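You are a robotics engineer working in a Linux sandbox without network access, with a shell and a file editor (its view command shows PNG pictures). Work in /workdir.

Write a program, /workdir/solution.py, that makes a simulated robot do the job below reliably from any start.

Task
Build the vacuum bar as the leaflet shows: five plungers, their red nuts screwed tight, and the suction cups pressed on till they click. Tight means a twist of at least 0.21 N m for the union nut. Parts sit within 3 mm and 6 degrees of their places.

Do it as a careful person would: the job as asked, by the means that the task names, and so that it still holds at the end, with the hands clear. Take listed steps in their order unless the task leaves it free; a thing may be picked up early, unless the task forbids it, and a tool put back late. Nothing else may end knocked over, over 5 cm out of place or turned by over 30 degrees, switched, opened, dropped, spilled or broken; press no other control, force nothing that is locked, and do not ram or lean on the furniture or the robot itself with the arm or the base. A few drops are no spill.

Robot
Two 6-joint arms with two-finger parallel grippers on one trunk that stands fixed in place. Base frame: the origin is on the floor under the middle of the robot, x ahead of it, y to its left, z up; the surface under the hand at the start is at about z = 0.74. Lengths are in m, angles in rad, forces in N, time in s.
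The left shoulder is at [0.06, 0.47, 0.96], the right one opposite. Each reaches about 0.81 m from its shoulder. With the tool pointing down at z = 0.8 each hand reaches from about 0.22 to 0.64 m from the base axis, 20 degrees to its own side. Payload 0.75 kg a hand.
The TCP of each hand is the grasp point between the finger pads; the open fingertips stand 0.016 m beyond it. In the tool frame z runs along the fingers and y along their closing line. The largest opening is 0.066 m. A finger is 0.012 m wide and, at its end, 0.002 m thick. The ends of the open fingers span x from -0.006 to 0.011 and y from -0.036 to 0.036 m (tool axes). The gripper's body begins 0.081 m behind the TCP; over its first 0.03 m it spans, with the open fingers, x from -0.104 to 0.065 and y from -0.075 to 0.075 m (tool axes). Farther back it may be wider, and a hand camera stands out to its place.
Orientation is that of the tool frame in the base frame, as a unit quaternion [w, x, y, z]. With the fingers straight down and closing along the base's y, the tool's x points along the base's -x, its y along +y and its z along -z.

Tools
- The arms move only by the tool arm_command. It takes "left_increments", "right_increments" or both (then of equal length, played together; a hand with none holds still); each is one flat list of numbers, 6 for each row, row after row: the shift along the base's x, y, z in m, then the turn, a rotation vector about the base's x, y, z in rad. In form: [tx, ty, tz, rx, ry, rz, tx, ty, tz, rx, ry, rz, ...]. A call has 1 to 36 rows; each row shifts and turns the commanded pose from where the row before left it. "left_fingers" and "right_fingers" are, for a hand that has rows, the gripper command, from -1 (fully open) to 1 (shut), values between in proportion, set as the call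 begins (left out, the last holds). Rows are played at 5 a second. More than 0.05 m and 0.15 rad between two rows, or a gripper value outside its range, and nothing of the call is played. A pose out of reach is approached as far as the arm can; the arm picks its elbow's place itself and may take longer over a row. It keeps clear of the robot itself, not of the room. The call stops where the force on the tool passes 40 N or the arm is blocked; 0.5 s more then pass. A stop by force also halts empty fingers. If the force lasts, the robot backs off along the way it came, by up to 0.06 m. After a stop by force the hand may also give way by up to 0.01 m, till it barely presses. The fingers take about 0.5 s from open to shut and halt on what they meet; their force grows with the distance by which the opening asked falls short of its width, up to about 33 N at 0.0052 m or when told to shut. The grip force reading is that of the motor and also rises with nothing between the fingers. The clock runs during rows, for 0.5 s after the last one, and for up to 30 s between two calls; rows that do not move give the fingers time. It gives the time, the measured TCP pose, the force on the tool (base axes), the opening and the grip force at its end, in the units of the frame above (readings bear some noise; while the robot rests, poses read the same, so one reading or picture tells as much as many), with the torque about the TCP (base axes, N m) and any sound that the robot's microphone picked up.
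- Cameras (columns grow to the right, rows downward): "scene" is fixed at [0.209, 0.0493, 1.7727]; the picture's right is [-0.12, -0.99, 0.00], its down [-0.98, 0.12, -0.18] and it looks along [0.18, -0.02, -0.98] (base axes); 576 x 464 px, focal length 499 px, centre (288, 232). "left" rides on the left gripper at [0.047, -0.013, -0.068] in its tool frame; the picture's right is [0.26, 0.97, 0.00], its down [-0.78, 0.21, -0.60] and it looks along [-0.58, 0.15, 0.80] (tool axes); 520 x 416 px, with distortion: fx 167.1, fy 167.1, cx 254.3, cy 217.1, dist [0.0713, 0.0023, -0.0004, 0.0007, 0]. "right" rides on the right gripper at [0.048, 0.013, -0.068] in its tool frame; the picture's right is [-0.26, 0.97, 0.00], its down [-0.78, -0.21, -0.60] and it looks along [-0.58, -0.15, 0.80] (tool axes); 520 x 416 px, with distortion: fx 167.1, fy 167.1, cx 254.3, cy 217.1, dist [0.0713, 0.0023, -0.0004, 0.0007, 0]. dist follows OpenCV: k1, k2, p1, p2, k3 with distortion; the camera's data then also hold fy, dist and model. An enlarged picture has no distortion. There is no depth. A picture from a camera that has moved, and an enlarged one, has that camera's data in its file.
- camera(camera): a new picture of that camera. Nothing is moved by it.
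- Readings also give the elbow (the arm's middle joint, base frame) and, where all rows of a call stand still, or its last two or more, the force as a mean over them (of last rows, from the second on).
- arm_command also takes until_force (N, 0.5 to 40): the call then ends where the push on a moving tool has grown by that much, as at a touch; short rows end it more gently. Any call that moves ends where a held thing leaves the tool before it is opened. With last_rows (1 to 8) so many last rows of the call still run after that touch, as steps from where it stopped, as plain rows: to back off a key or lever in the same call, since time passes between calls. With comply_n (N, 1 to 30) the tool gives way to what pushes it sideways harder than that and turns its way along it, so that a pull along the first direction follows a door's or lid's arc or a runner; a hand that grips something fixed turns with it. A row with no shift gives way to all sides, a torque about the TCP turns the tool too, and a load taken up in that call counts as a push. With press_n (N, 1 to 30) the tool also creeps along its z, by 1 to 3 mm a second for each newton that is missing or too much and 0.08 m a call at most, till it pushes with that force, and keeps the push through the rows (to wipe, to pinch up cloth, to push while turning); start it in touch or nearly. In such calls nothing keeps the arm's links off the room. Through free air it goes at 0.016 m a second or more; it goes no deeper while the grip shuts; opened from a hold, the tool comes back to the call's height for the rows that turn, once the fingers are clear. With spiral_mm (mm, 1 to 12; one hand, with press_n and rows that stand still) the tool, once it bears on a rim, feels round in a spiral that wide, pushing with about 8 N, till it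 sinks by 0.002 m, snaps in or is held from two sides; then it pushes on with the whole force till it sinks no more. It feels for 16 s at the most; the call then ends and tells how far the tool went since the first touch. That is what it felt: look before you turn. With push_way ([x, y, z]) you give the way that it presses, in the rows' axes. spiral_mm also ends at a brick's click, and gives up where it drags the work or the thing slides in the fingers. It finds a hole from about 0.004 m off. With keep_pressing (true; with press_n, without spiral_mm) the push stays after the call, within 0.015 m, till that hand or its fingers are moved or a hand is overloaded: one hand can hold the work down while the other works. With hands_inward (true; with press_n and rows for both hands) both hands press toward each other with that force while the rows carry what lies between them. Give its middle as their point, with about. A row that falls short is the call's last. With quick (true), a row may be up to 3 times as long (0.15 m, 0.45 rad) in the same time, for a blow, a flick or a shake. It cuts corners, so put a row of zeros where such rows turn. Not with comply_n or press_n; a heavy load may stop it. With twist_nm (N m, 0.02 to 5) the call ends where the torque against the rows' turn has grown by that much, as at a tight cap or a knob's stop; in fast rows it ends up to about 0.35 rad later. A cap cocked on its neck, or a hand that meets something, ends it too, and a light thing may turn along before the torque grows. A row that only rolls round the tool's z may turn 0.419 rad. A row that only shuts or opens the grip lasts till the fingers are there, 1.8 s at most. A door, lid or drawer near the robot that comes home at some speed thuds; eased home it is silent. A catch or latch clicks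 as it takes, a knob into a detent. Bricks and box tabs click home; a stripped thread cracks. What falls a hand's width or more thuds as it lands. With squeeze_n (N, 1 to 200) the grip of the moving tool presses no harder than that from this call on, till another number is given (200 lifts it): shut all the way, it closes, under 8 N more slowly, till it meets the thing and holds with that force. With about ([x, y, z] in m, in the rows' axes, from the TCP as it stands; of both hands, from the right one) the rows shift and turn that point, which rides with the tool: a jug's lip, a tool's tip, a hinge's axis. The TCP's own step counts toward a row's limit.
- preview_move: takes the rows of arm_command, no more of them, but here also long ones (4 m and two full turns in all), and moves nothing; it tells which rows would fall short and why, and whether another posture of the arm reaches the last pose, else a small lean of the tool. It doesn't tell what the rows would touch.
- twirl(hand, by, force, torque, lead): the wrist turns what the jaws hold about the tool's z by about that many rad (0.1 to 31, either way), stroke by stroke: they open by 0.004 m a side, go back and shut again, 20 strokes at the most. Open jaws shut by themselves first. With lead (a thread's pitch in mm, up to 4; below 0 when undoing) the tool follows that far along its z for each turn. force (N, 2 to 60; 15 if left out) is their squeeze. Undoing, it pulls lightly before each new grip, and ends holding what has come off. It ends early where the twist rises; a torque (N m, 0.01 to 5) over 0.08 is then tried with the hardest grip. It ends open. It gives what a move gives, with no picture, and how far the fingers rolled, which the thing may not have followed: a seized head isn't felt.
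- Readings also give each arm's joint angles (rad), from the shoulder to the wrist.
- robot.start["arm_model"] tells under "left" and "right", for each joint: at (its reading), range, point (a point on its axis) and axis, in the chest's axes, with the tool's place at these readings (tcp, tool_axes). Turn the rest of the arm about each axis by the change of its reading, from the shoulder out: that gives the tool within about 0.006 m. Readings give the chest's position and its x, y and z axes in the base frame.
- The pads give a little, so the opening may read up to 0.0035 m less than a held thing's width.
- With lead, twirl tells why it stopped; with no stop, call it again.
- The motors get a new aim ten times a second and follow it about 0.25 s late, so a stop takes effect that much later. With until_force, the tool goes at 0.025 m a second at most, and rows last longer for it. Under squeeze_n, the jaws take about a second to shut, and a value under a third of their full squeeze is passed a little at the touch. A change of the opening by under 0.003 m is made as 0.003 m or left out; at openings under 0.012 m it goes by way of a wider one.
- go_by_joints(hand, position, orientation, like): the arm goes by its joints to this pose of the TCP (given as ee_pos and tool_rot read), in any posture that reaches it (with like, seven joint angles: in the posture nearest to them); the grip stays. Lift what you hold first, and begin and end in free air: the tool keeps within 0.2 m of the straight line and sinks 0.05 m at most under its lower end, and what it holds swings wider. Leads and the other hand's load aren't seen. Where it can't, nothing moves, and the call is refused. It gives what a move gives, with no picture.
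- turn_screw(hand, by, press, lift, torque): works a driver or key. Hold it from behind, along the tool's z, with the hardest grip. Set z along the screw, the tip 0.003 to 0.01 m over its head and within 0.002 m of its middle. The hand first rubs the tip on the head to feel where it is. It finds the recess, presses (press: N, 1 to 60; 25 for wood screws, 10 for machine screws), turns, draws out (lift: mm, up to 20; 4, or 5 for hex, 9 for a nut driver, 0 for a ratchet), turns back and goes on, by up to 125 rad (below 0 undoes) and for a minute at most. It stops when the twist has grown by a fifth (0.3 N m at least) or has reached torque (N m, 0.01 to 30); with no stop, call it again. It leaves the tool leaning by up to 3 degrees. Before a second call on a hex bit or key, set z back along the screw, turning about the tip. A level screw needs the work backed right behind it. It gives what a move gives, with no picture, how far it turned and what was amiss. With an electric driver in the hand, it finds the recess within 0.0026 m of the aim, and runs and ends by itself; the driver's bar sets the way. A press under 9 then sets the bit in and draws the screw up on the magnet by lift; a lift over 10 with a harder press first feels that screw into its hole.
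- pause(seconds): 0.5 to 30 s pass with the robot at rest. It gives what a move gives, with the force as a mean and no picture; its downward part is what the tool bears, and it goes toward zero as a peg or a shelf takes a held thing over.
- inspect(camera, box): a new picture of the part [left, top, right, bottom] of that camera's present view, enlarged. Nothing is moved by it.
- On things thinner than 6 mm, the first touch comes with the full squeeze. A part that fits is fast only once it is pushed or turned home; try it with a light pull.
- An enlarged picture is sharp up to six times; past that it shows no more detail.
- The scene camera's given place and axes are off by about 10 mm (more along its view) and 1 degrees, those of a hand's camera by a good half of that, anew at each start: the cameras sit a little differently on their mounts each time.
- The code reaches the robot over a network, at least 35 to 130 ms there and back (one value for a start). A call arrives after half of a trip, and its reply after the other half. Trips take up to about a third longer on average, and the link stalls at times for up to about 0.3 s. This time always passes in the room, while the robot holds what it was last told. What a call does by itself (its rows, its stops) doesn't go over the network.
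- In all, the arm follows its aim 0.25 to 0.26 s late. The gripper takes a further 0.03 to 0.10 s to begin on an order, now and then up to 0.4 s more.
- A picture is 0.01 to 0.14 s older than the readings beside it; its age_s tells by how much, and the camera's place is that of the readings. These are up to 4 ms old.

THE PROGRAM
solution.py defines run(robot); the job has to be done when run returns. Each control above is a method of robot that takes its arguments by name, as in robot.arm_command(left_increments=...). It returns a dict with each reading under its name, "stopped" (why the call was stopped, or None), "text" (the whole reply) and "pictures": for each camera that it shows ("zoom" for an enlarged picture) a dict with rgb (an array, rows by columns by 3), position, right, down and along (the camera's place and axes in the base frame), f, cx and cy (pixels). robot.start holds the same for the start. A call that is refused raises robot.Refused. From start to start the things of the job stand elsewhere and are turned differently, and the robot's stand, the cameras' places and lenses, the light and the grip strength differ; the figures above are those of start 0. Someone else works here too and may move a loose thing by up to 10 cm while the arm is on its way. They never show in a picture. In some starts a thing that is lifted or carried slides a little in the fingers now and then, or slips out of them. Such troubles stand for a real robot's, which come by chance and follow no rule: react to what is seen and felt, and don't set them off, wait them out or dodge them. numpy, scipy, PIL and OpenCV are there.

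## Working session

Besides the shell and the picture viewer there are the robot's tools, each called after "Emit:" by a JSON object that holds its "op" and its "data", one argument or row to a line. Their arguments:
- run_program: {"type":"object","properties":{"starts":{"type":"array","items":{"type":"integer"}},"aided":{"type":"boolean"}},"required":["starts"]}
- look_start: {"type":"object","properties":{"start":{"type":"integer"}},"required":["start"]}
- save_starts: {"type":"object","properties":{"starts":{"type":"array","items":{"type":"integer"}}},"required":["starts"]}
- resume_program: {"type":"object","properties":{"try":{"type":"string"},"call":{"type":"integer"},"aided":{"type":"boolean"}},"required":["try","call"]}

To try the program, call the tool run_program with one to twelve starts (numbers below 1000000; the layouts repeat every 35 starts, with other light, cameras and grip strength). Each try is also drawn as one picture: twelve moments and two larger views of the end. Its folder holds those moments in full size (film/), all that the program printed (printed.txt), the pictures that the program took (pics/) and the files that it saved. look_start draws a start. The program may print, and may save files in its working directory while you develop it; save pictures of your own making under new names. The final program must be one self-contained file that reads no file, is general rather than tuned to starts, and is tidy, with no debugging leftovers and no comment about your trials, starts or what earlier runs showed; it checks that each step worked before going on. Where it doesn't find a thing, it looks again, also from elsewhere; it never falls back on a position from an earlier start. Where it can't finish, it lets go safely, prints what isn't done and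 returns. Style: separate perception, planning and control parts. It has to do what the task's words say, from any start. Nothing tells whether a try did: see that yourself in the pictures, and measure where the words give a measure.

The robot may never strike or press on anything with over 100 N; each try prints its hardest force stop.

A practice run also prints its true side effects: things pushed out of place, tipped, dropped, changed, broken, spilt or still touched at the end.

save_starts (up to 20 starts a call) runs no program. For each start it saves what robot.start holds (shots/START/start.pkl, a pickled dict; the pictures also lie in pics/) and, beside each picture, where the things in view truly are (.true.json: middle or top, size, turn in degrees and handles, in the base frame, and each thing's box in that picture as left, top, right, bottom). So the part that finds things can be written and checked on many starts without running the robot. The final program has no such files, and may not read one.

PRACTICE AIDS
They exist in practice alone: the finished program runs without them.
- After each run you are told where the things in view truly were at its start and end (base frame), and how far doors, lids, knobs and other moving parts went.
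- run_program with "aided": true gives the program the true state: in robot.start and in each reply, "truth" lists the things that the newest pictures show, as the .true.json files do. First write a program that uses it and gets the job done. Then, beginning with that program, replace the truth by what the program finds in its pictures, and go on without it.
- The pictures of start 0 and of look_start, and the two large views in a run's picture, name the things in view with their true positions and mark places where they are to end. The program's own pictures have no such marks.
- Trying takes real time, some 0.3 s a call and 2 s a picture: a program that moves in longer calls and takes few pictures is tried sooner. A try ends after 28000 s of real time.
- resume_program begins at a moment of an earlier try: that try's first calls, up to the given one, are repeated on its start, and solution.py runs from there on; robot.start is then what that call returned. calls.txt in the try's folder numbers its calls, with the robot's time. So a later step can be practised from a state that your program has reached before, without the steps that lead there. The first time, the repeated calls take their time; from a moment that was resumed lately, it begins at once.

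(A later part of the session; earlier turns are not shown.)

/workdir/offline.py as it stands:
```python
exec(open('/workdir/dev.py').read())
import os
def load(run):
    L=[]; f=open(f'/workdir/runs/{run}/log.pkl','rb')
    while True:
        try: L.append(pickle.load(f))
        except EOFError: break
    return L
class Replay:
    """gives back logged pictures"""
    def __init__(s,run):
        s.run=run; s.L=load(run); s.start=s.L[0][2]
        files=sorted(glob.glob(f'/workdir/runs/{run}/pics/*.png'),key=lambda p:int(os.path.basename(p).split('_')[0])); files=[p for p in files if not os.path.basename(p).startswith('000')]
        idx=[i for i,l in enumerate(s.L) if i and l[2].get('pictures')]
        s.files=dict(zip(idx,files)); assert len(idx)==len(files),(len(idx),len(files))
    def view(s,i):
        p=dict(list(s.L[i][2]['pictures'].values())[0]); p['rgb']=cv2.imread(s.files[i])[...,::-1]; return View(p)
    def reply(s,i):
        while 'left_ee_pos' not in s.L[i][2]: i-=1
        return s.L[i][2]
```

```bash
cd /workdir; ls; cat build.sh; wc -l src/*.py; head -30 src/i_eye.py
```

```text
__pycache__
an_bar.py
an_bundle.py
an_cal.py
an_cmd.py
an_cup.py
an_dims.py
an_dims2.py
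an_e.py
an_e2.py
an_e3.py
an_e4.py
an_end.py
an_finger.py
an_fric.py
an_hand.py
an_j.py
an_j2.py
an_j3.py
an_j4.py
an_j5.py
an_low.py
an_nut.py
an_nut2.py
an_nut3.py
an_nut4.py
an_off.py
an_off2.py
an_off3.py
an_pnp.py
an_pose.py
an_rect.py
an_stiff.py
an_tw.py
build.sh
ck.py
dev.py
e1.py
e2.py
e3.py
e4.py
e5.py
ed.py
explib.py
harness.py
kin.py
lg
lint.py
mont.py
offline.py
pics
plot.py
py
rec.py
rec2.py
rep.py
runs
shots
showpic.py
snap.py
solution.py
src
start0
t2.py
t3.py
t4.py
t5.py
t6.py
t7.py
t8.py
t_plan.py
tmp
w.py
x1.py
x2.py
x3.py
x3lib.py
x4.py
x5.py
x6.py
x_drop.py
x_fall.py
x_flip.py
x_rec.py
x_survey.py
y1.py
#!/bin/sh
# build.sh -> final program;  build.sh exp.py -> program + harness + experiment
cd /workdir
if [ -n "$1" ]; then cat src/[a-z]_*.py harness.py "$@" > solution.py; else cat src/[a-z]_*.py > solution.py; fi
python3 -m py_compile solution.py && wc -l solution.py
   153 src/a_base.py
    70 src/b_view.py
   156 src/c_shapes.py
    32 src/d_dims.py
   207 src/e_fit.py
   123 src/f_detect.py
    80 src/g_arm.py
   250 src/h_world.py
   273 src/i_eye.py
   400 src/k_plan.py
   198 src/m_control.py
   406 src/p_skills.py
   157 src/z_job.py
  2505 total
class Eye:
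    """Looks through one hand's camera, and tells the world what it sees."""
    FAINT, GOOD = 0.3, 0.38  # scores of fits: enough to show that a known thing is there, and to measure it
    CLEAR, SURE = 0.45, 0.55  # enough for a new thing, and to look no further
    REACH = 10 * MM  # how far from its expected place a thing is sought in a close look

    def __init__(self, robot, world, hand):
        self.robot, self.world, self.hand = robot, world, hand
        self.lens = hand.arm.wide_view
        self.gains = white_balance(self.lens)
        self.calibrated = False

    def view_of(self, picture):
        view = View(picture, self.gains)
        self.hand.note_picture(view)
        return view

    def wide(self):
        return self.view_of(self.robot.camera(camera=self.hand.name)["pictures"][self.hand.name])

    def zoom(self, points, margin):
        """An enlarged picture of some points (camera's frame) and a margin round them."""
        points = np.asarray(points)
        pixels = self.lens.project(np.vstack([points + margin * way for way in (X, Y, -X, -Y)]))
        low, high, size = pixels.min(0), pixels.max(0), self.lens.size
        half = size / 2 * np.clip(np.max((high - low) / size), 1 / 6, 0.7)
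        middle = np.clip((low + high) / 2, half, size - half)
        box = [int(round(value)) for value in np.r_[middle - half, middle + half]]
        return self.view_of(self.robot.inspect(camera=self.hand.name, box=box)["pictures"]["zoom"])
```

```bash
cd /workdir; ls runs | tail -40; grep -n "^# \-\-\|^# ==" src/*.py
```

```text
020_start52
020_start53
020_start54
021_start70
021_start71
021_start72
021_start74
021_start75
021_start77
021_start79
021_start81
021_start83
021_start85
021_start87
021_start89
022_start41
022_start42
022_start43
022_start45
022_start46
022_start47
022_start49
022_start51
022_start73
022_start76
022_start78
022_start80
023_start105
023_start106
023_start107
023_start108
023_start109
023_start110
023_start111
023_start112
023_start114
023_start122
023_start123
023_start124
024_start124
src/a_base.py:32:# ======================================================================
src/a_base.py:34:# ======================================================================
src/b_view.py:1:# ======================================================================
src/b_view.py:3:# ======================================================================
src/c_shapes.py:1:# ======================================================================
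src/c_shapes.py:3:# ======================================================================
src/f_detect.py:1:# ======================================================================
src/f_detect.py:3:# ======================================================================
src/g_arm.py:1:# ======================================================================
src/g_arm.py:3:# ======================================================================
src/k_plan.py:3:# ======================================================================
src/k_plan.py:5:# ======================================================================
src/k_plan.py:152:# ======================================================================
src/k_plan.py:154:# ======================================================================
src/m_control.py:3:# ======================================================================
src/m_control.py:5:# ======================================================================
src/p_skills.py:3:# ======================================================================
src/p_skills.py:5:# ======================================================================
src/z_job.py:3:# ======================================================================
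src/z_job.py:5:# ======================================================================grep: warning: stray \ before -
grep: warning: stray \ before -
```

```bash
cd /workdir; grep -n -A1 "^# =====" src/*.py | grep -v "=====" | grep "#"; head -12 src/h_world.py; head -8 src/e_fit.py; head -8 src/d_dims.py; cat src/z_job.py
```

```text
src/a_base.py-33-# Geometry
src/b_view.py-2-# Perception: pictures and edges
src/c_shapes.py-2-# Perception: the round parts and their outlines
src/f_detect.py-2-# Perception: finding things by their colours
src/g_arm.py-2-# Estimation: the arms and the world
src/k_plan.py-4-# Planning: grasps and obstacles
src/k_plan.py-153-# Planning: which hand takes which part where
src/m_control.py-4-# Control: one arm
src/p_skills.py-4-# Control: the skills of one hand
src/z_job.py-4-# The job
class Part:
    """A loose part. Its slots in the world's state hold the x and y of its mark, and the table's height."""

    def __init__(self, shape, slots, axis):
        self.shape, self.slots, self.axis = shape, slots, axis
        self.snags = []  # bodies for whatever the fingers have met on their way to it

    def body(self, state):
        mark = state[self.slots] + self.shape.level(self.axis, self.shape.mark) * UP
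        return Body(self.shape, mark - self.shape.mark * self.axis, self.axis)


class Outline:
    """The edges of a body (given in the camera's frame) as they fall in a view."""

    def __init__(self, view, body, hidden=None):
        frame = body.frame
        self.pixel_size = length(body.mark) / view.f
        points, tangents = body.shape.outline(frame.into(np.zeros(3)), max(1.5 * self.pixel_size, 0.7 * MM))
        axes = (np.eye(3) - np.outer(body.squash, unit(body.squash))) @ frame.R
PLUNGER = Shape(
    "plunger",
    corners=[(0, 0), (5, 0), (5.95, 0.7), (5.95, 15.8), (9, 16.3), (9, 17.8), (8.3, 18.7), (5.45, 18.7), (5.45, 37.5),
             (6, 37.5), (6, 48.7), (5.2, 49.8), (3.85, 49.8), (3.85, 56.9), (3, 57.8), (0, 57.8)],
    rims=[(5.95, 0.7), (9, 16.3), (9, 17.8), (8.3, 18.7), (6, 37.5), (6, 48.7), (3.85, 49.8), (3.85, 56.9), (3, 57.8)],
    flanks=[(5.95, 0.7, 5.95, 15.8), (6, 37.5, 6, 48.7), (3.85, 49.8, 3.85, 56.9)],
    mark=42, paint=("brass", 2, 54), tilts=(0, 95.6), waist=(43, 12), home=1.9)
NUT = Shape(


# ======================================================================
# The job
# ======================================================================

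class Job:
    """Follows the leaflet: all plungers, then all nuts, then all cups."""
    # (x, y, azimuth, tilt, distance) for either hand: the first ones for the survey, the others for searching
    VIEWS = [(0.53, 0.1, 0, 25, 0.32), (0.36, 0.1, -30, 10, 0.25), (0.62, 0.12, -35, 30, 0.27),
             (0.6, 0.33, -60, 25, 0.25), (0.38, 0.35, 30, 10, 0.25)]
    SEARCH_VIEWS = [(0.55, 0.5, 0, 10, 0.24), (0.42, 0.5, -70, 15, 0.24), (0.28, 0.28, -50, 0, 0.24),
                    (0.45, 0.25, 60, 0, 0.24), (0.3, 0.0, -90, 15, 0.24), (0.5, -0.05, -50, 35, 0.26),
                    (0.68, 0.25, -20, 30, 0.26), (0.5, 0.42, 80, 10, 0.24)]
    MISHAPS_ALLOWED = 30

    def __init__(self, robot):
        self.world = World({name: Arm(robot.start, name) for name in HANDS})
        self.planner = Planner(self.world)
        self.workers = {name: Worker(robot, self.world, self.planner, name) for name in HANDS}
        self.setbacks = Mishap, robot.Refused, ValueError, cv2.error  # the last two: a picture that can't be fitted
        self.survey = list(itertools.product(HANDS, self.VIEWS))  # the views that are still to be taken
        self.target = None  # the fitting that the part in hand is to become
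        self.lost = dict.fromkeys(ORDER, 0)  # how many parts the last search didn't find; they are sought again last

    def use(self, name):
        """The worker of that name, with the other one out of its way."""
        for worker in self.workers.values():
            if worker.name != name:
                worker.park()
        return self.workers[name]

    def search(self, found):
        """Looks from one place after another, the nearest first, till a test is passed."""
        for worker in sorted(self.workers.values(), key=lambda worker: worker.parked):
            views = [worker.view_pose(*view) for view in self.VIEWS + self.SEARCH_VIEWS]
            if not worker.parked and not found():
                worker.eye.scan()
            while views and not found():
                nearest = np.argmin([length(view.p - worker.hand.pose.p) for view in views])
                self.use(worker.name).look_from(views.pop(nearest))
        return found()

    def look_at(self, part):
        """Looks down on a loose part with the nearer hand."""
        point = self.world.body(part).foot
        worker = self.use(HANDS[int(point[1] < 0)])
        outward = (point - worker.hand.arm.shoulder) * [1, worker.side, 0]
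        tilt = np.interp(length(outward), [0.4, 0.7], [0, 35])
        worker.look_from(worker.view_pose(point[0], worker.side * point[1], azimuth_of(outward) / DEG, tilt, 0.22))
        worker.confirm(part)

    def step(self):
        """Does the next thing that is to be done. False if nothing is left."""
        world = self.world
        if self.survey:
            name, view = self.survey.pop(0)
            self.use(name).look_from(self.workers[name].view_pose(*view))
            return True
        if not self.search(lambda: world.bar_sure) and not world.bar_known:
            raise Unfinished("the bar isn't to be seen")
        for stack in world.stacks:
            if stack.parts and not stack.parts[-1].fast:
                self.secure(stack.parts[-1])
                return True
        for shape in ORDER:
            stacks = [stack for stack in world.stacks if stack.wanted is shape]
            if stacks:
                self.carry(shape, stacks)
                return True
        return False

    def secure(self, fitting):
        """Brings home a part that is on its stack."""
        if fitting.shape is NUT and fitting.level < Worker.ON_THREAD:
            name, grasp, closings = self.planner.strokes(fitting)
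            self.use(name).tighten(fitting, grasp, closings)
        else:
            name, lean = self.planner.regrasp(fitting)
            self.use(name).refit(fitting, lean)

    def carry(self, shape, stacks):
        world, planner = self.world, self.planner
        self.search(lambda: world.parts(shape) and world.missing(shape) <= self.lost[shape])
        self.lost[shape] = world.missing(shape)
        if not world.parts(shape):
            raise Unfinished(f"a {shape.name} isn't to be seen")
        bare = not any(stack.parts for stack in world.stacks)
        move = planner.rescue(shape) or bare and planner.early_move() or planner.next_move(shape, stacks)
        if not move:
            for part in world.parts(shape):
                self.look_at(part)
            raise Mishap(f"no {shape.name} can be brought to a free socket")
        name, lean, part, target = move
        worker = self.use(name)
        worker.pick(part, lean)
        if isinstance(target, Fitting):
            self.target = target
            worker.fit(target.stack)
        else:
            worker.set_down(target)
        self.target = None

    def recover(self):
        """Gets both hands clear and empty."""
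        for worker in self.workers.values():
            worker.get_clear()
            if worker.hand.held:
                worker.set_down()
            if self.target and self.target.stack.wanted is self.target.shape and not worker.parked:
                worker.look_on(self.target.stack)
        self.target, self.world.bar_sure = None, False

    def build(self):
        """Works till all is done, getting over mishaps on the way."""
        mishaps, troubled = 0, False
        while True:
            try:
                if troubled:
                    self.recover()
                troubled = False
                if not self.step():
                    return
                self.planner.unrest /= 2
            except self.setbacks as mishap:
                mishaps, troubled = mishaps + 1, True
                if mishaps > self.MISHAPS_ALLOWED:
                    raise Unfinished(mishap) from mishap
                print("Going on after:", mishap)
                self.planner.unrest += 1

    def finish(self):
        """Sets down whatever is still held, and draws both hands back."""
        for _ in range(3):
            with contextlib.suppress(*self.setbacks):
                self.recover()
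                for worker in self.workers.values():
                    worker.park()
                return

    def outcome(self):
        """What is done and what isn't, in words."""
        good = [part.shape for stack in self.world.stacks for part in stack.parts if part.fast and part.tilt < 6 * DEG]
        lacking = [len(self.world.stacks) - good.count(shape) for shape in ORDER]
        if any(lacking):
            return "Not done: {} plungers aren't in, {} nuts aren't tight, {} cups aren't on straight.".format(*lacking)
        return "Done: all plungers are in, their nuts tight and their cups on."


def run(robot):
    job = Job(robot)
    try:
        job.build()
    except Unfinished as reason:
        print("Giving up:", reason)
    job.finish()
    print(job.outcome())
```

```bash
cd /workdir; cat an_nut2.py; timeout 500 python3 an_nut2.py 023_start105 023_start106 023_start107 023_start108 2>&1 | tail -40
```

```text
exec(open('/workdir/offline.py').read())
import sys,re
for run in sys.argv[1:]:
  L=load(run); lines=open(f'runs/{run}/out.txt').read().split('\n'); cur=None; print(run)
  def truth_at(js,p):
    for j in js:
        if j>=len(L): continue
        T=(L[j][2].get('truth') or []) if L[j][2].get('pictures') else []
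        n=[t for t in T if t['name']=='union nut' and np.hypot(*(np.array(t['centre'][:2])-p[:2]))<.03 and t['centre'][2]>.79]
        if n: return n[0]
  for l in lines:
    m=re.match(r'\[(\d+)\]\s+(.*)',l)
    if not m: continue
    i,s=int(m[1]),m[2]
    if '.strokes(' in s: head=re.search(r'nut,(\d)',s)[1]+' '+re.search(r'-> \((\w)',s)[1]+' lean %d'%round(-float(re.search(r'\],\[(\S+)',s)[1])); tot=0; mv=[]; first=None; cnt=0
    if re.match(r'[lr]\.stroke\(',s): cur=[]; i0=i
    elif cur is not None and s.startswith('. '):
        p=np.array([float(x) for x in re.search(r'p \[(.*?)\]',s)[1].split()])/1000
        cur.append((re.search(r'T (\S+)',s)[1],re.search(r'gap (\S+)',s)[1]))
    elif cur is not None and s.startswith('stroke ->'):
        a=truth_at(range(i0,i0-9,-1),p); n=truth_at(range(i,i+9),p)
        if a and n:
            first=first or a; mv.append((np.subtract(n['centre'],a['centre'])[:2]*1000).round().astype(int))
            if 'True' in s: print('  ',head,'past',(first['yaw']-n['yaw']+180)%360-180,'moved',(np.subtract(n['centre'],first['centre'])[:2]*1000).round(),' '.join('%d,%d'%tuple(x) for x in mv if np.abs(x).max()>1),'|',' '.join(c[0] for c in cur[-4:]))
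        cur=None
023_start105
   4 l lean 0 past 19.0 moved [-2.  0.] -5,0 3,0 | 0.13 0.30 0.44 0.42
   2 l lean 15 past 21.0 moved [-1.  0.]  | 0.20 0.34 0.50 0.37
   1 r lean 0 past 73.0 moved [-3. -2.]  | 0.26 0.33 0.30 0.47
   3 l lean 0 past 16.0 moved [2. 0.] 2,0 | 0.09 0.03 0.09 0.31
   0 r lean 0 past 33.0 moved [-3. -3.] -4,-2 2,-1 | 0.20 0.35 0.36 0.45
023_start106
   3 l lean 15 past 27.0 moved [-1.  0.] -2,1 | 0.32 0.40 0.59 0.49
   0 r lean 0 past 16.0 moved [-3. -1.] -2,0 -4,0 2,-1 | 0.19 0.29 0.36 0.43
   2 r lean 0 past -9.0 moved [0. 0.]  | 0.09 0.32 0.40 0.53
   1 r lean 0 past 32.0 moved [ 0. -2.] -2,-1 2,-1 | 0.23 0.33 0.37 0.48
   4 l lean 0 past 18.0 moved [-2.  3.] -3,1 -3,1 5,1 | 0.23 0.34 0.40 0.50
023_start107
   3 r lean 20 past 26.0 moved [-2.  0.]  | 0.33 0.45 0.52 0.34
   4 l lean 20 past 37.0 moved [3. 1.] 3,0 | 0.24 0.40 0.47 0.45
   2 r lean 20 past 25.0 moved [-1.  0.]  | 0.15 0.34 0.47 0.47
   1 r lean 0 past 78.0 moved [-2. -1.]  | 0.05 0.13 0.43 0.55
   0 r lean 0 past 21.0 moved [0. 0.]  | 0.07 0.13 0.45 0.49
023_start108
   0 r lean 40 past 21.0 moved [-1. -2.] 2,0 | -0.10 0.19
   1 l lean 20 past 19.0 moved [-5.  1.] -2,0 -2,1 | 0.10 0.27 0.41 0.32
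   2 l lean 0 past 18.0 moved [0. 0.]  | 0.24 0.34 0.37 0.44
   4 l lean 0 past 17.0 moved [2. 2.] -3,0 5,1 | 0.07 0.29 0.46 0.42
   3 l lean 0 past 35.0 moved [0. 1.] -2,0 3,0 | 0.29 0.36 0.38 0.50
```

```bash
cd /workdir; cat src/p_skills.py
```

```text
# ======================================================================
# Control: the skills of one hand
# ======================================================================

class Worker:
    """One hand with its camera. Each skill checks its outcome, and raises Mishap if it failed."""
    FREE_TURN = 18.4  # radians: a little less than a nut turns before it bears on its seat
    ON_THREAD = NUT.home + 9 * MM  # a nut above this level is caught on the plunger
    SNUG, TIGHT = 0.15, 0.38  # N m as read, which includes the joint's friction
    CUP_SQUEEZE = 12  # newtons, which leave a cup nearly round
    ON_TIP = CUP.home + 6.3 * MM  # the level at which a cup rests on a plunger before it is pressed
    CUP_ON = CUP.home + 2.5 * MM  # a cup below this level has snapped on

    def __init__(self, robot, world, planner, name):
        self.world, self.planner, self.name = world, planner, name
        self.hand = Hand(robot, world, name)
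        self.eye = Eye(robot, world, self.hand)
        self.side = self.hand.arm.side
        self.berth = Pose([0.3, self.side * 0.52, 1.05], pointing(0, 0.2))
        self.parked = False

    # ---- getting about

    def travel(self, goal, down=True, **options):
        """Goes up, across, and then, unless told not to, down to a pose."""
        hand, self.parked = self.hand, False
        if hand.turned_over:
            hand.unwind(self.berth)
        start = hand.pose
        step = start.step_to(goal)
        if down and length(step[:2]) < 0.02 and length(step[3:]) < 0.1:
            hand.move(goal, **options)
            return
        route = self.planner.route(self.name, start, goal, hand.held)
        path = hand.line(start, hand.arm.pose(route[0])) + list(route[1:])
        hand.play(path + hand.line(hand.arm.pose(route[-1]), goal) * down, rest=1, **options)

    def rise(self):
        self.travel(self.hand.pose, down=False)

    def park(self):
        if not self.parked:
            self.travel(self.berth)
            self.parked = True

    def view_pose(self, x, y, azimuth, tilt, distance):
        """The pose that points at a spot of the table; y and the azimuth count toward the hand's own side."""
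        R = pointing(self.side * azimuth * DEG, tilt * DEG)
        return self.hand.arm.within_reach(Pose([x, self.side * y, TABLE_Z] - distance * R[:, 2], R))

    def look_from(self, pose):
        self.travel(pose)
        if not self.eye.calibrated:
            self.eye.calibrate()
        self.eye.scan()

    # ---- taking and setting down

    def confirm(self, part):
        """Measures a loose part if it should show, and forgets it if it isn't there."""
        if part in self.world.loose and self.eye.shows(part) and not self.eye.sight(part):
            self.world.loose.remove(part)
        if part not in self.world.loose:
            raise Mishap(f"a {part.shape.name} isn't where it was")

    def seize(self, thing, by_waist=True):
        """Shuts the fingers on a thing that is between them."""
        hand, shape = self.hand, thing.shape
        least, most = shape.grip_width + np.array([-10, 2]) * MM if by_waist else (5 * MM, hand.gap - 2 * MM)
        hand.grip(0, rest=6 if shape is CUP else 3, squeeze_n=self.CUP_SQUEEZE if shape is CUP else 200)
        if not least < hand.gap < most:
            self.world.unsettle(thing, 10 * MM)
            raise Mishap(f"the fingers missed a {shape.name}")

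    def feel_down(self, pose, part):
        """Takes a short step down toward a part. If the fingers are held up, it notes where."""
        hand = self.hand
        if not hand.lower(pose, 5 * MM):
            tips = hand.pose.out([finger_corners(hand.gap, side, back=0).mean(0) for side in (-1, 1)])
            part.snags += [Body(SNAG, tip - SNAG.height * UP) for tip in tips]
            raise Mishap("something is in the fingers' way")

    def pick(self, part, lean):
        """Lifts a loose part: by its waist at a lean, or, if that is None, in any way."""
        world, hand = self.world, self.hand

        def goal(height=0.0):
            return above_table(hold.pose(world.body(part)), world.table_z, hold.gap).shifted(height * UP)

        hold = self.planner.hold(self.name, part, lean)
        self.travel(goal(), down=False, gap=hold.gap)
        self.eye.scan()
        self.confirm(part)
        hold = self.planner.hold(self.name, part, lean)
        self.travel(goal(18 * MM), gap=hold.gap)
        self.confirm(part)
        for height in (8 * MM, 0):
            self.feel_down(goal(height), part)
        hand.settle(goal(), 2 * MM)
        self.seize(part, by_waist=lean is not None)
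        hand.held = world.body(part).seen_from(hand.pose)
        world.loose.remove(part)
        self.rise()
        self.check_held()

    def holding(self):
        return self.hand.held is not None and self.hand.gap > 5 * MM

    def check_grip(self):
        if not self.holding():
            raise Mishap(f"a {self.hand.held.shape.name} slipped out")

    def check_held(self):
        self.check_grip()
        self.eye.sight_held()

    def release(self):
        """Takes the load off the arm, and opens the fingers."""
        hand = self.hand
        hand.relax()
        hand.grip(min(hand.gap + FINGER_ROOM + 2 * MM, MAX_GAP), squeeze_n=200)
        hand.held = None

    def set_down(self, rest=None):
        """Leaves the held part on the table: as a given body, or else in the easiest way."""
        world, hand = self.world, self.hand

        def goal(height):
            pose = hold_pose(hand.held, rest, closing) if rest else easiest
            return above_table(pose, world.table_z, hand.gap).shifted(height * UP)

        if rest:
            closing = self.planner.closing(self.name, rest, lean_of(hand.held))
        else:
            easiest = self.planner.put_away(self.name, hand.held, hand.pose, hand.gap + FINGER_ROOM)
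        self.travel(goal(15 * MM))
        self.check_held()
        hand.move(goal(-1.5 * MM), 4 * MM, push=0)
        if hand.pose.p[2] > goal(8 * MM).p[2]:
            raise Mishap(f"a {hand.held.shape.name} couldn't be brought down to the table")
        left = hand.held.placed_by(hand.pose)
        self.release()
        part = world.add_part(left, 3 * MM)
        self.rise()
        self.confirm(part)

    # ---- fitting

    def level(self, stack):
        """How high the held part's foot is above the bar."""
        return self.hand.pose.out(self.hand.held.foot)[2] - self.world.body(stack).foot[2]

    def fitting_pose(self, stack, closing, level):
        """The pose that has the held part on a stack's axis, its foot at a level."""
        held = self.hand.held
        return hold_pose(held, self.world.body(stack.bearing(held.shape, level)), closing)

    def line_up(self, stack, goal):
        """Brings the held part down to just above a stack, correcting by what the camera sees. False if it is off."""
        top, seen = stack.shape.height, False
        for height in (13 * MM, 4 * MM):
            if not self.hand.lower(goal(top + height), 10 * MM):
                raise Mishap("something is in the way to the socket")
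            self.check_grip()
            seen |= self.eye.sight_both(stack)
        if not seen:
            raise Mishap("lost sight of the socket")
        return self.hand.miss(goal(top), self.hand.held.foot) < 2.5 * MM

    def fit(self, stack):
        """Puts the held part on a stack."""
        fitting = stack.bearing(self.hand.held.shape)
        for _ in range(2):
            closing = self.planner.closing(self.name, fitting, lean_of(self.hand.held))
            goal = functools.partial(self.fitting_pose, stack, closing)
            self.travel(goal(stack.shape.height + 45 * MM))
            self.check_grip()
            if self.eye.sight_both(stack):
                break
            self.eye.scan()
        else:
            raise Mishap("the bar isn't where it was")
        lower = {PLUNGER: self.lower_plunger, NUT: self.lower_nut, CUP: self.lower_cup}[fitting.shape]
        for _ in range(6):
            if self.line_up(stack, goal):
                entered = lower(fitting, goal)
                self.world.unsettle(stack, 1 * MM)
                if entered:
                    self.leave(fitting)
                    return
        raise Mishap(f"a {fitting.shape.name} wouldn't go on")

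    def leave(self, fitting):
        """Lets go of a part on its stack, and looks how it sits."""
        self.check_grip()
        fitting.stack.parts.append(fitting)
        self.hand.held = None
        if fitting.shape is CUP:
            self.straighten(fitting)
        self.release()
        self.check_top(fitting.stack)
        self.rise()

    def sink(self, stack, goal, level, slack):
        """Lowers the held part to a level, with a light push if it lags. False if it is caught on the way."""
        for push in (0, 2):
            self.hand.move(goal(level), slack, push=push)
            if self.level(stack) < level + slack:
                return True
        return False

    def lower_plunger(self, fitting, goal):
        stack = fitting.stack
        return self.sink(stack, goal, SOCKET.height - 8 * MM, 3.5 * MM) and self.sink(stack, goal, PLUNGER.home, 4 * MM)

    def lower_nut(self, fitting, goal):
        """Passes the plunger's tip, centres the nut once more for the sleeve, and goes on down to the thread."""
        stack, top = fitting.stack, fitting.stack.shape.height
        if not self.sink(stack, goal, top - 13.5 * MM, 3.5 * MM):
            return False
        self.eye.sight_both(stack)
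        fitting.level = NUT.home + 4.5 * MM
        return self.sink(stack, goal, top - 26 * MM, 3.5 * MM) and self.sink(stack, goal, fitting.level, 4 * MM)

    def lower_cup(self, fitting, goal):
        """Sets the cup on the plunger's tip, stands it upright there, and presses it home."""
        hand = self.hand
        hand.move(goal(self.ON_TIP - 1.5 * MM), 2 * MM, push=0)
        hand.move(goal(self.ON_TIP), rest=1, push=3, gap=0, squeeze_n=200)
        if self.stand_cup(fitting.stack) and self.press_cup(fitting.stack):
            return True
        hand.relax()
        hand.grip(0, squeeze_n=self.CUP_SQUEEZE)
        return False

    def cup_on_tip(self, stack):
        """Looks whether the held cup's foot is round the plunger's tip, or else right over it."""
        self.check_grip()
        self.eye.sight_both(stack)
        aside = self.hand.pose.out(self.hand.held.foot) - self.world.body(stack).foot
        return length(aside[:2]) < (2.5 if aside[2] < stack.shape.height - MM else 1.1) * MM

    def turn_upright(self, cup, push):
        """Turns the hand about the foot of a cup that is between its fingers, so as to stand the cup upright."""
        hand = self.hand
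        hand.play([hand.arm.angles(hand.pose.turned(rotvec(rot_between(cup.axis, UP)), cup.foot))], push=push)

    def stand_cup(self, stack):
        """Gets the held cup to stand upright on the plunger's tip. False if it is beside the tip or on its end."""
        for _ in range(4):
            if not self.cup_on_tip(stack):
                return False
            cup = self.hand.held.placed_by(self.hand.pose)
            if angle_between(cup.axis, UP) < 3 * DEG:
                break
            self.turn_upright(cup, push=4)
        return True

    def press_cup(self, stack):
        """Pushes straight down, harder step by step, till the cup snaps home."""
        hand = self.hand
        home = hand.pose.shifted((CUP.home - self.level(stack)) * UP)
        for force in range(6, 28, 3):
            with contextlib.suppress(Mishap):
                hand.move(home, push=force)
            if hand.heard("snap", "click"):
                hand.move(home, push=0)
                return True
            if hand.reply["stopped"] or hand.miss(home) > 4 * MM or self.level(stack) < CUP.home - 4 * MM:
                break
        hand.relax()
        return self.cup_on_tip(stack) and self.level(stack) < self.CUP_ON

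    def straighten(self, cup):
        """Stands a gripped cup upright: once it is on, it keeps any lean that the fingers give it."""
        cup.straightenings += 1
        for _ in range(3):
            if not self.eye.sight_top(cup.stack, self.ON_TIP) or cup.tilt < 2 * DEG:
                break
            self.turn_upright(self.world.body(cup), push=0)

    def sight_top(self, stack):
        """Looks at the part that tops a stack, and notes whether it is home. False if it isn't seen."""
        top = stack.parts[-1]
        if top.shape is PLUNGER:
            top.fast = self.eye.sight(stack)
            return top.fast
        if not self.eye.sight_top(stack, self.ON_THREAD if top.turned else PLUNGER.height):
            return False
        if top.shape is CUP:
            top.fast = top.level < self.CUP_ON and top.tilt < (4, 4, 4, 5, 5, 90)[min(top.straightenings, 5)] * DEG
        return True

    def check_top(self, stack):
        """Makes sure of the part that tops a stack. If the stack shows without it, it is struck out."""
        for again in (False, True):
            if again:
                self.hand.move(self.hand.pose.shifted(45 * MM * UP))
                self.eye.scan()
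            if self.sight_top(stack):
                return
        top = stack.parts.pop()
        if top.turned or top.fast or not self.eye.sight(stack):
            stack.parts.append(top)
        raise Mishap(f"a {top.shape.name} isn't seen on its socket")

    def refit(self, fitting, lean):
        """Takes hold of a part that doesn't sit right on its stack, and fits it again."""
        hand, stack, shape = self.hand, fitting.stack, fitting.shape

        def goal(height=0.0):
            return hold_pose(grasp_of(shape, lean), self.world.body(fitting), closing).shifted(height * UP)

        closing = self.planner.closing(self.name, fitting, lean)
        self.travel(goal(12 * MM), gap=shape.grip_width + FINGER_ROOM)
        self.check_top(stack)
        if fitting.fast or shape is NUT and fitting.level < self.ON_THREAD:
            return
        hand.settle(goal(), 1.5 * MM)
        self.seize(fitting)
        hand.held = self.world.body(stack.parts.pop()).seen_from(hand.pose)
        if shape is CUP and fitting.level < self.CUP_ON:
            hand.grip(0, rest=2, squeeze_n=200)
            self.leave(fitting)
        elif shape is CUP and self.lower_cup(fitting, functools.partial(self.fitting_pose, stack, closing)):
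            self.leave(fitting)
        else:
            self.fit(stack)

    # ---- screwing

    def tighten(self, nut, grasp, closings):
        """Screws a nut down, stroke by stroke, till it is tight."""
        hand, stack, gap = self.hand, nut.stack, NUT.grip_width + FINGER_ROOM - 2 * MM
        (first, last), upright = closings, abs(lean_of(grasp)) < DEG

        def goal(closing):
            return hold_pose(grasp, self.world.body(nut), closing)

        self.travel(goal(first).shifted(12 * MM * UP), gap=gap)
        while not nut.fast:
            self.check_top(stack)
            if nut.level > self.ON_THREAD or nut.turned > 2 * self.FREE_TURN:
                nut.turned = 0.0
                raise Mishap("a nut doesn't go down its thread")
            hand.settle(goal(first), 1.5 * MM)
            self.seize(nut)
            nut.fast = self.stroke(nut, first - last, upright)
            hand.relax()
            hand.grip(gap)
            self.world.unsettle(stack, 2 * MM)
            self.check_top(stack)
            if not nut.fast:
                closing = (first + last) / 2 + wrap(azimuth_of(hand.pose.R[:, 1]) - (first + last) / 2)
                hand.settle(goal(closing), 2.5 * MM)
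                self.turn(nut, closing - first, upright)
        nut.level = NUT.home
        self.rise()

    def turn(self, nut, angle, upright, push=None):
        """Turns the hand clockwise about a nut, which it grips if there is a push. False if the twist stopped it."""
        if upright:
            return self.hand.roll(angle, **({"twist_nm": 0.4} if push is not None and angle > 0.5 else {}))
        return self.hand.swivel(self.world.body(nut).foot, angle, push=push)

    def stroke(self, nut, arc, upright):
        """Turns the gripped nut by up to an arc: briskly while it is free, then step by step. True once it is tight.

        It is tight when the twist is high, or when the fingers at their hardest grip are forced apart by its corners.
        A leaning hand feels the twist less well, and so has to feel more of it.
        """
        hand, push = self.hand, self.planner.push_on(nut)
        hand.relax(push)
        twist, start, narrowest, sliding_off = 0.0, hand.pose, hand.gap, hand.gap - 2 * MM
        while arc > 0.03 and hand.gap > sliding_off and (upright or hand.miss(start) < 6 * MM):
            small = (0.07 if twist > self.SNUG else 0.3) if upright else 0.15
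            step = min(max(self.FREE_TURN - nut.turned, small), arc)
            if not self.turn(nut, step, upright, push):
                nut.turned = max(nut.turned, self.FREE_TURN)
                return False
            arc, nut.turned = arc - step, nut.turned + step
            felt, twist, narrowest = (twist + hand.twist) / 2, hand.twist, min(narrowest, hand.gap)
            slipping = hand.gap > narrowest + 0.45 * MM
            if nut.turned > self.FREE_TURN and (slipping or felt > self.TIGHT + 0.15 * (not upright)):
                return True
        return False

    # ---- after a mishap

    def get_clear(self):
        """Lets go of anything that is fixed, and lifts the hand."""
        if not self.holding():
            self.hand.held = None
            if self.hand.gap < NUT.grip_width + 3 * MM and not self.parked:
                self.release()
        if not self.parked:
            self.rise()

    def look_on(self, stack):
        """Looks whether a lost part has fallen on a stack."""
        if stack.wanted and self.eye.shows(stack):
            stack.parts.append(stack.bearing(stack.wanted))
            if not self.sight_top(stack):
                stack.parts.pop()
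```

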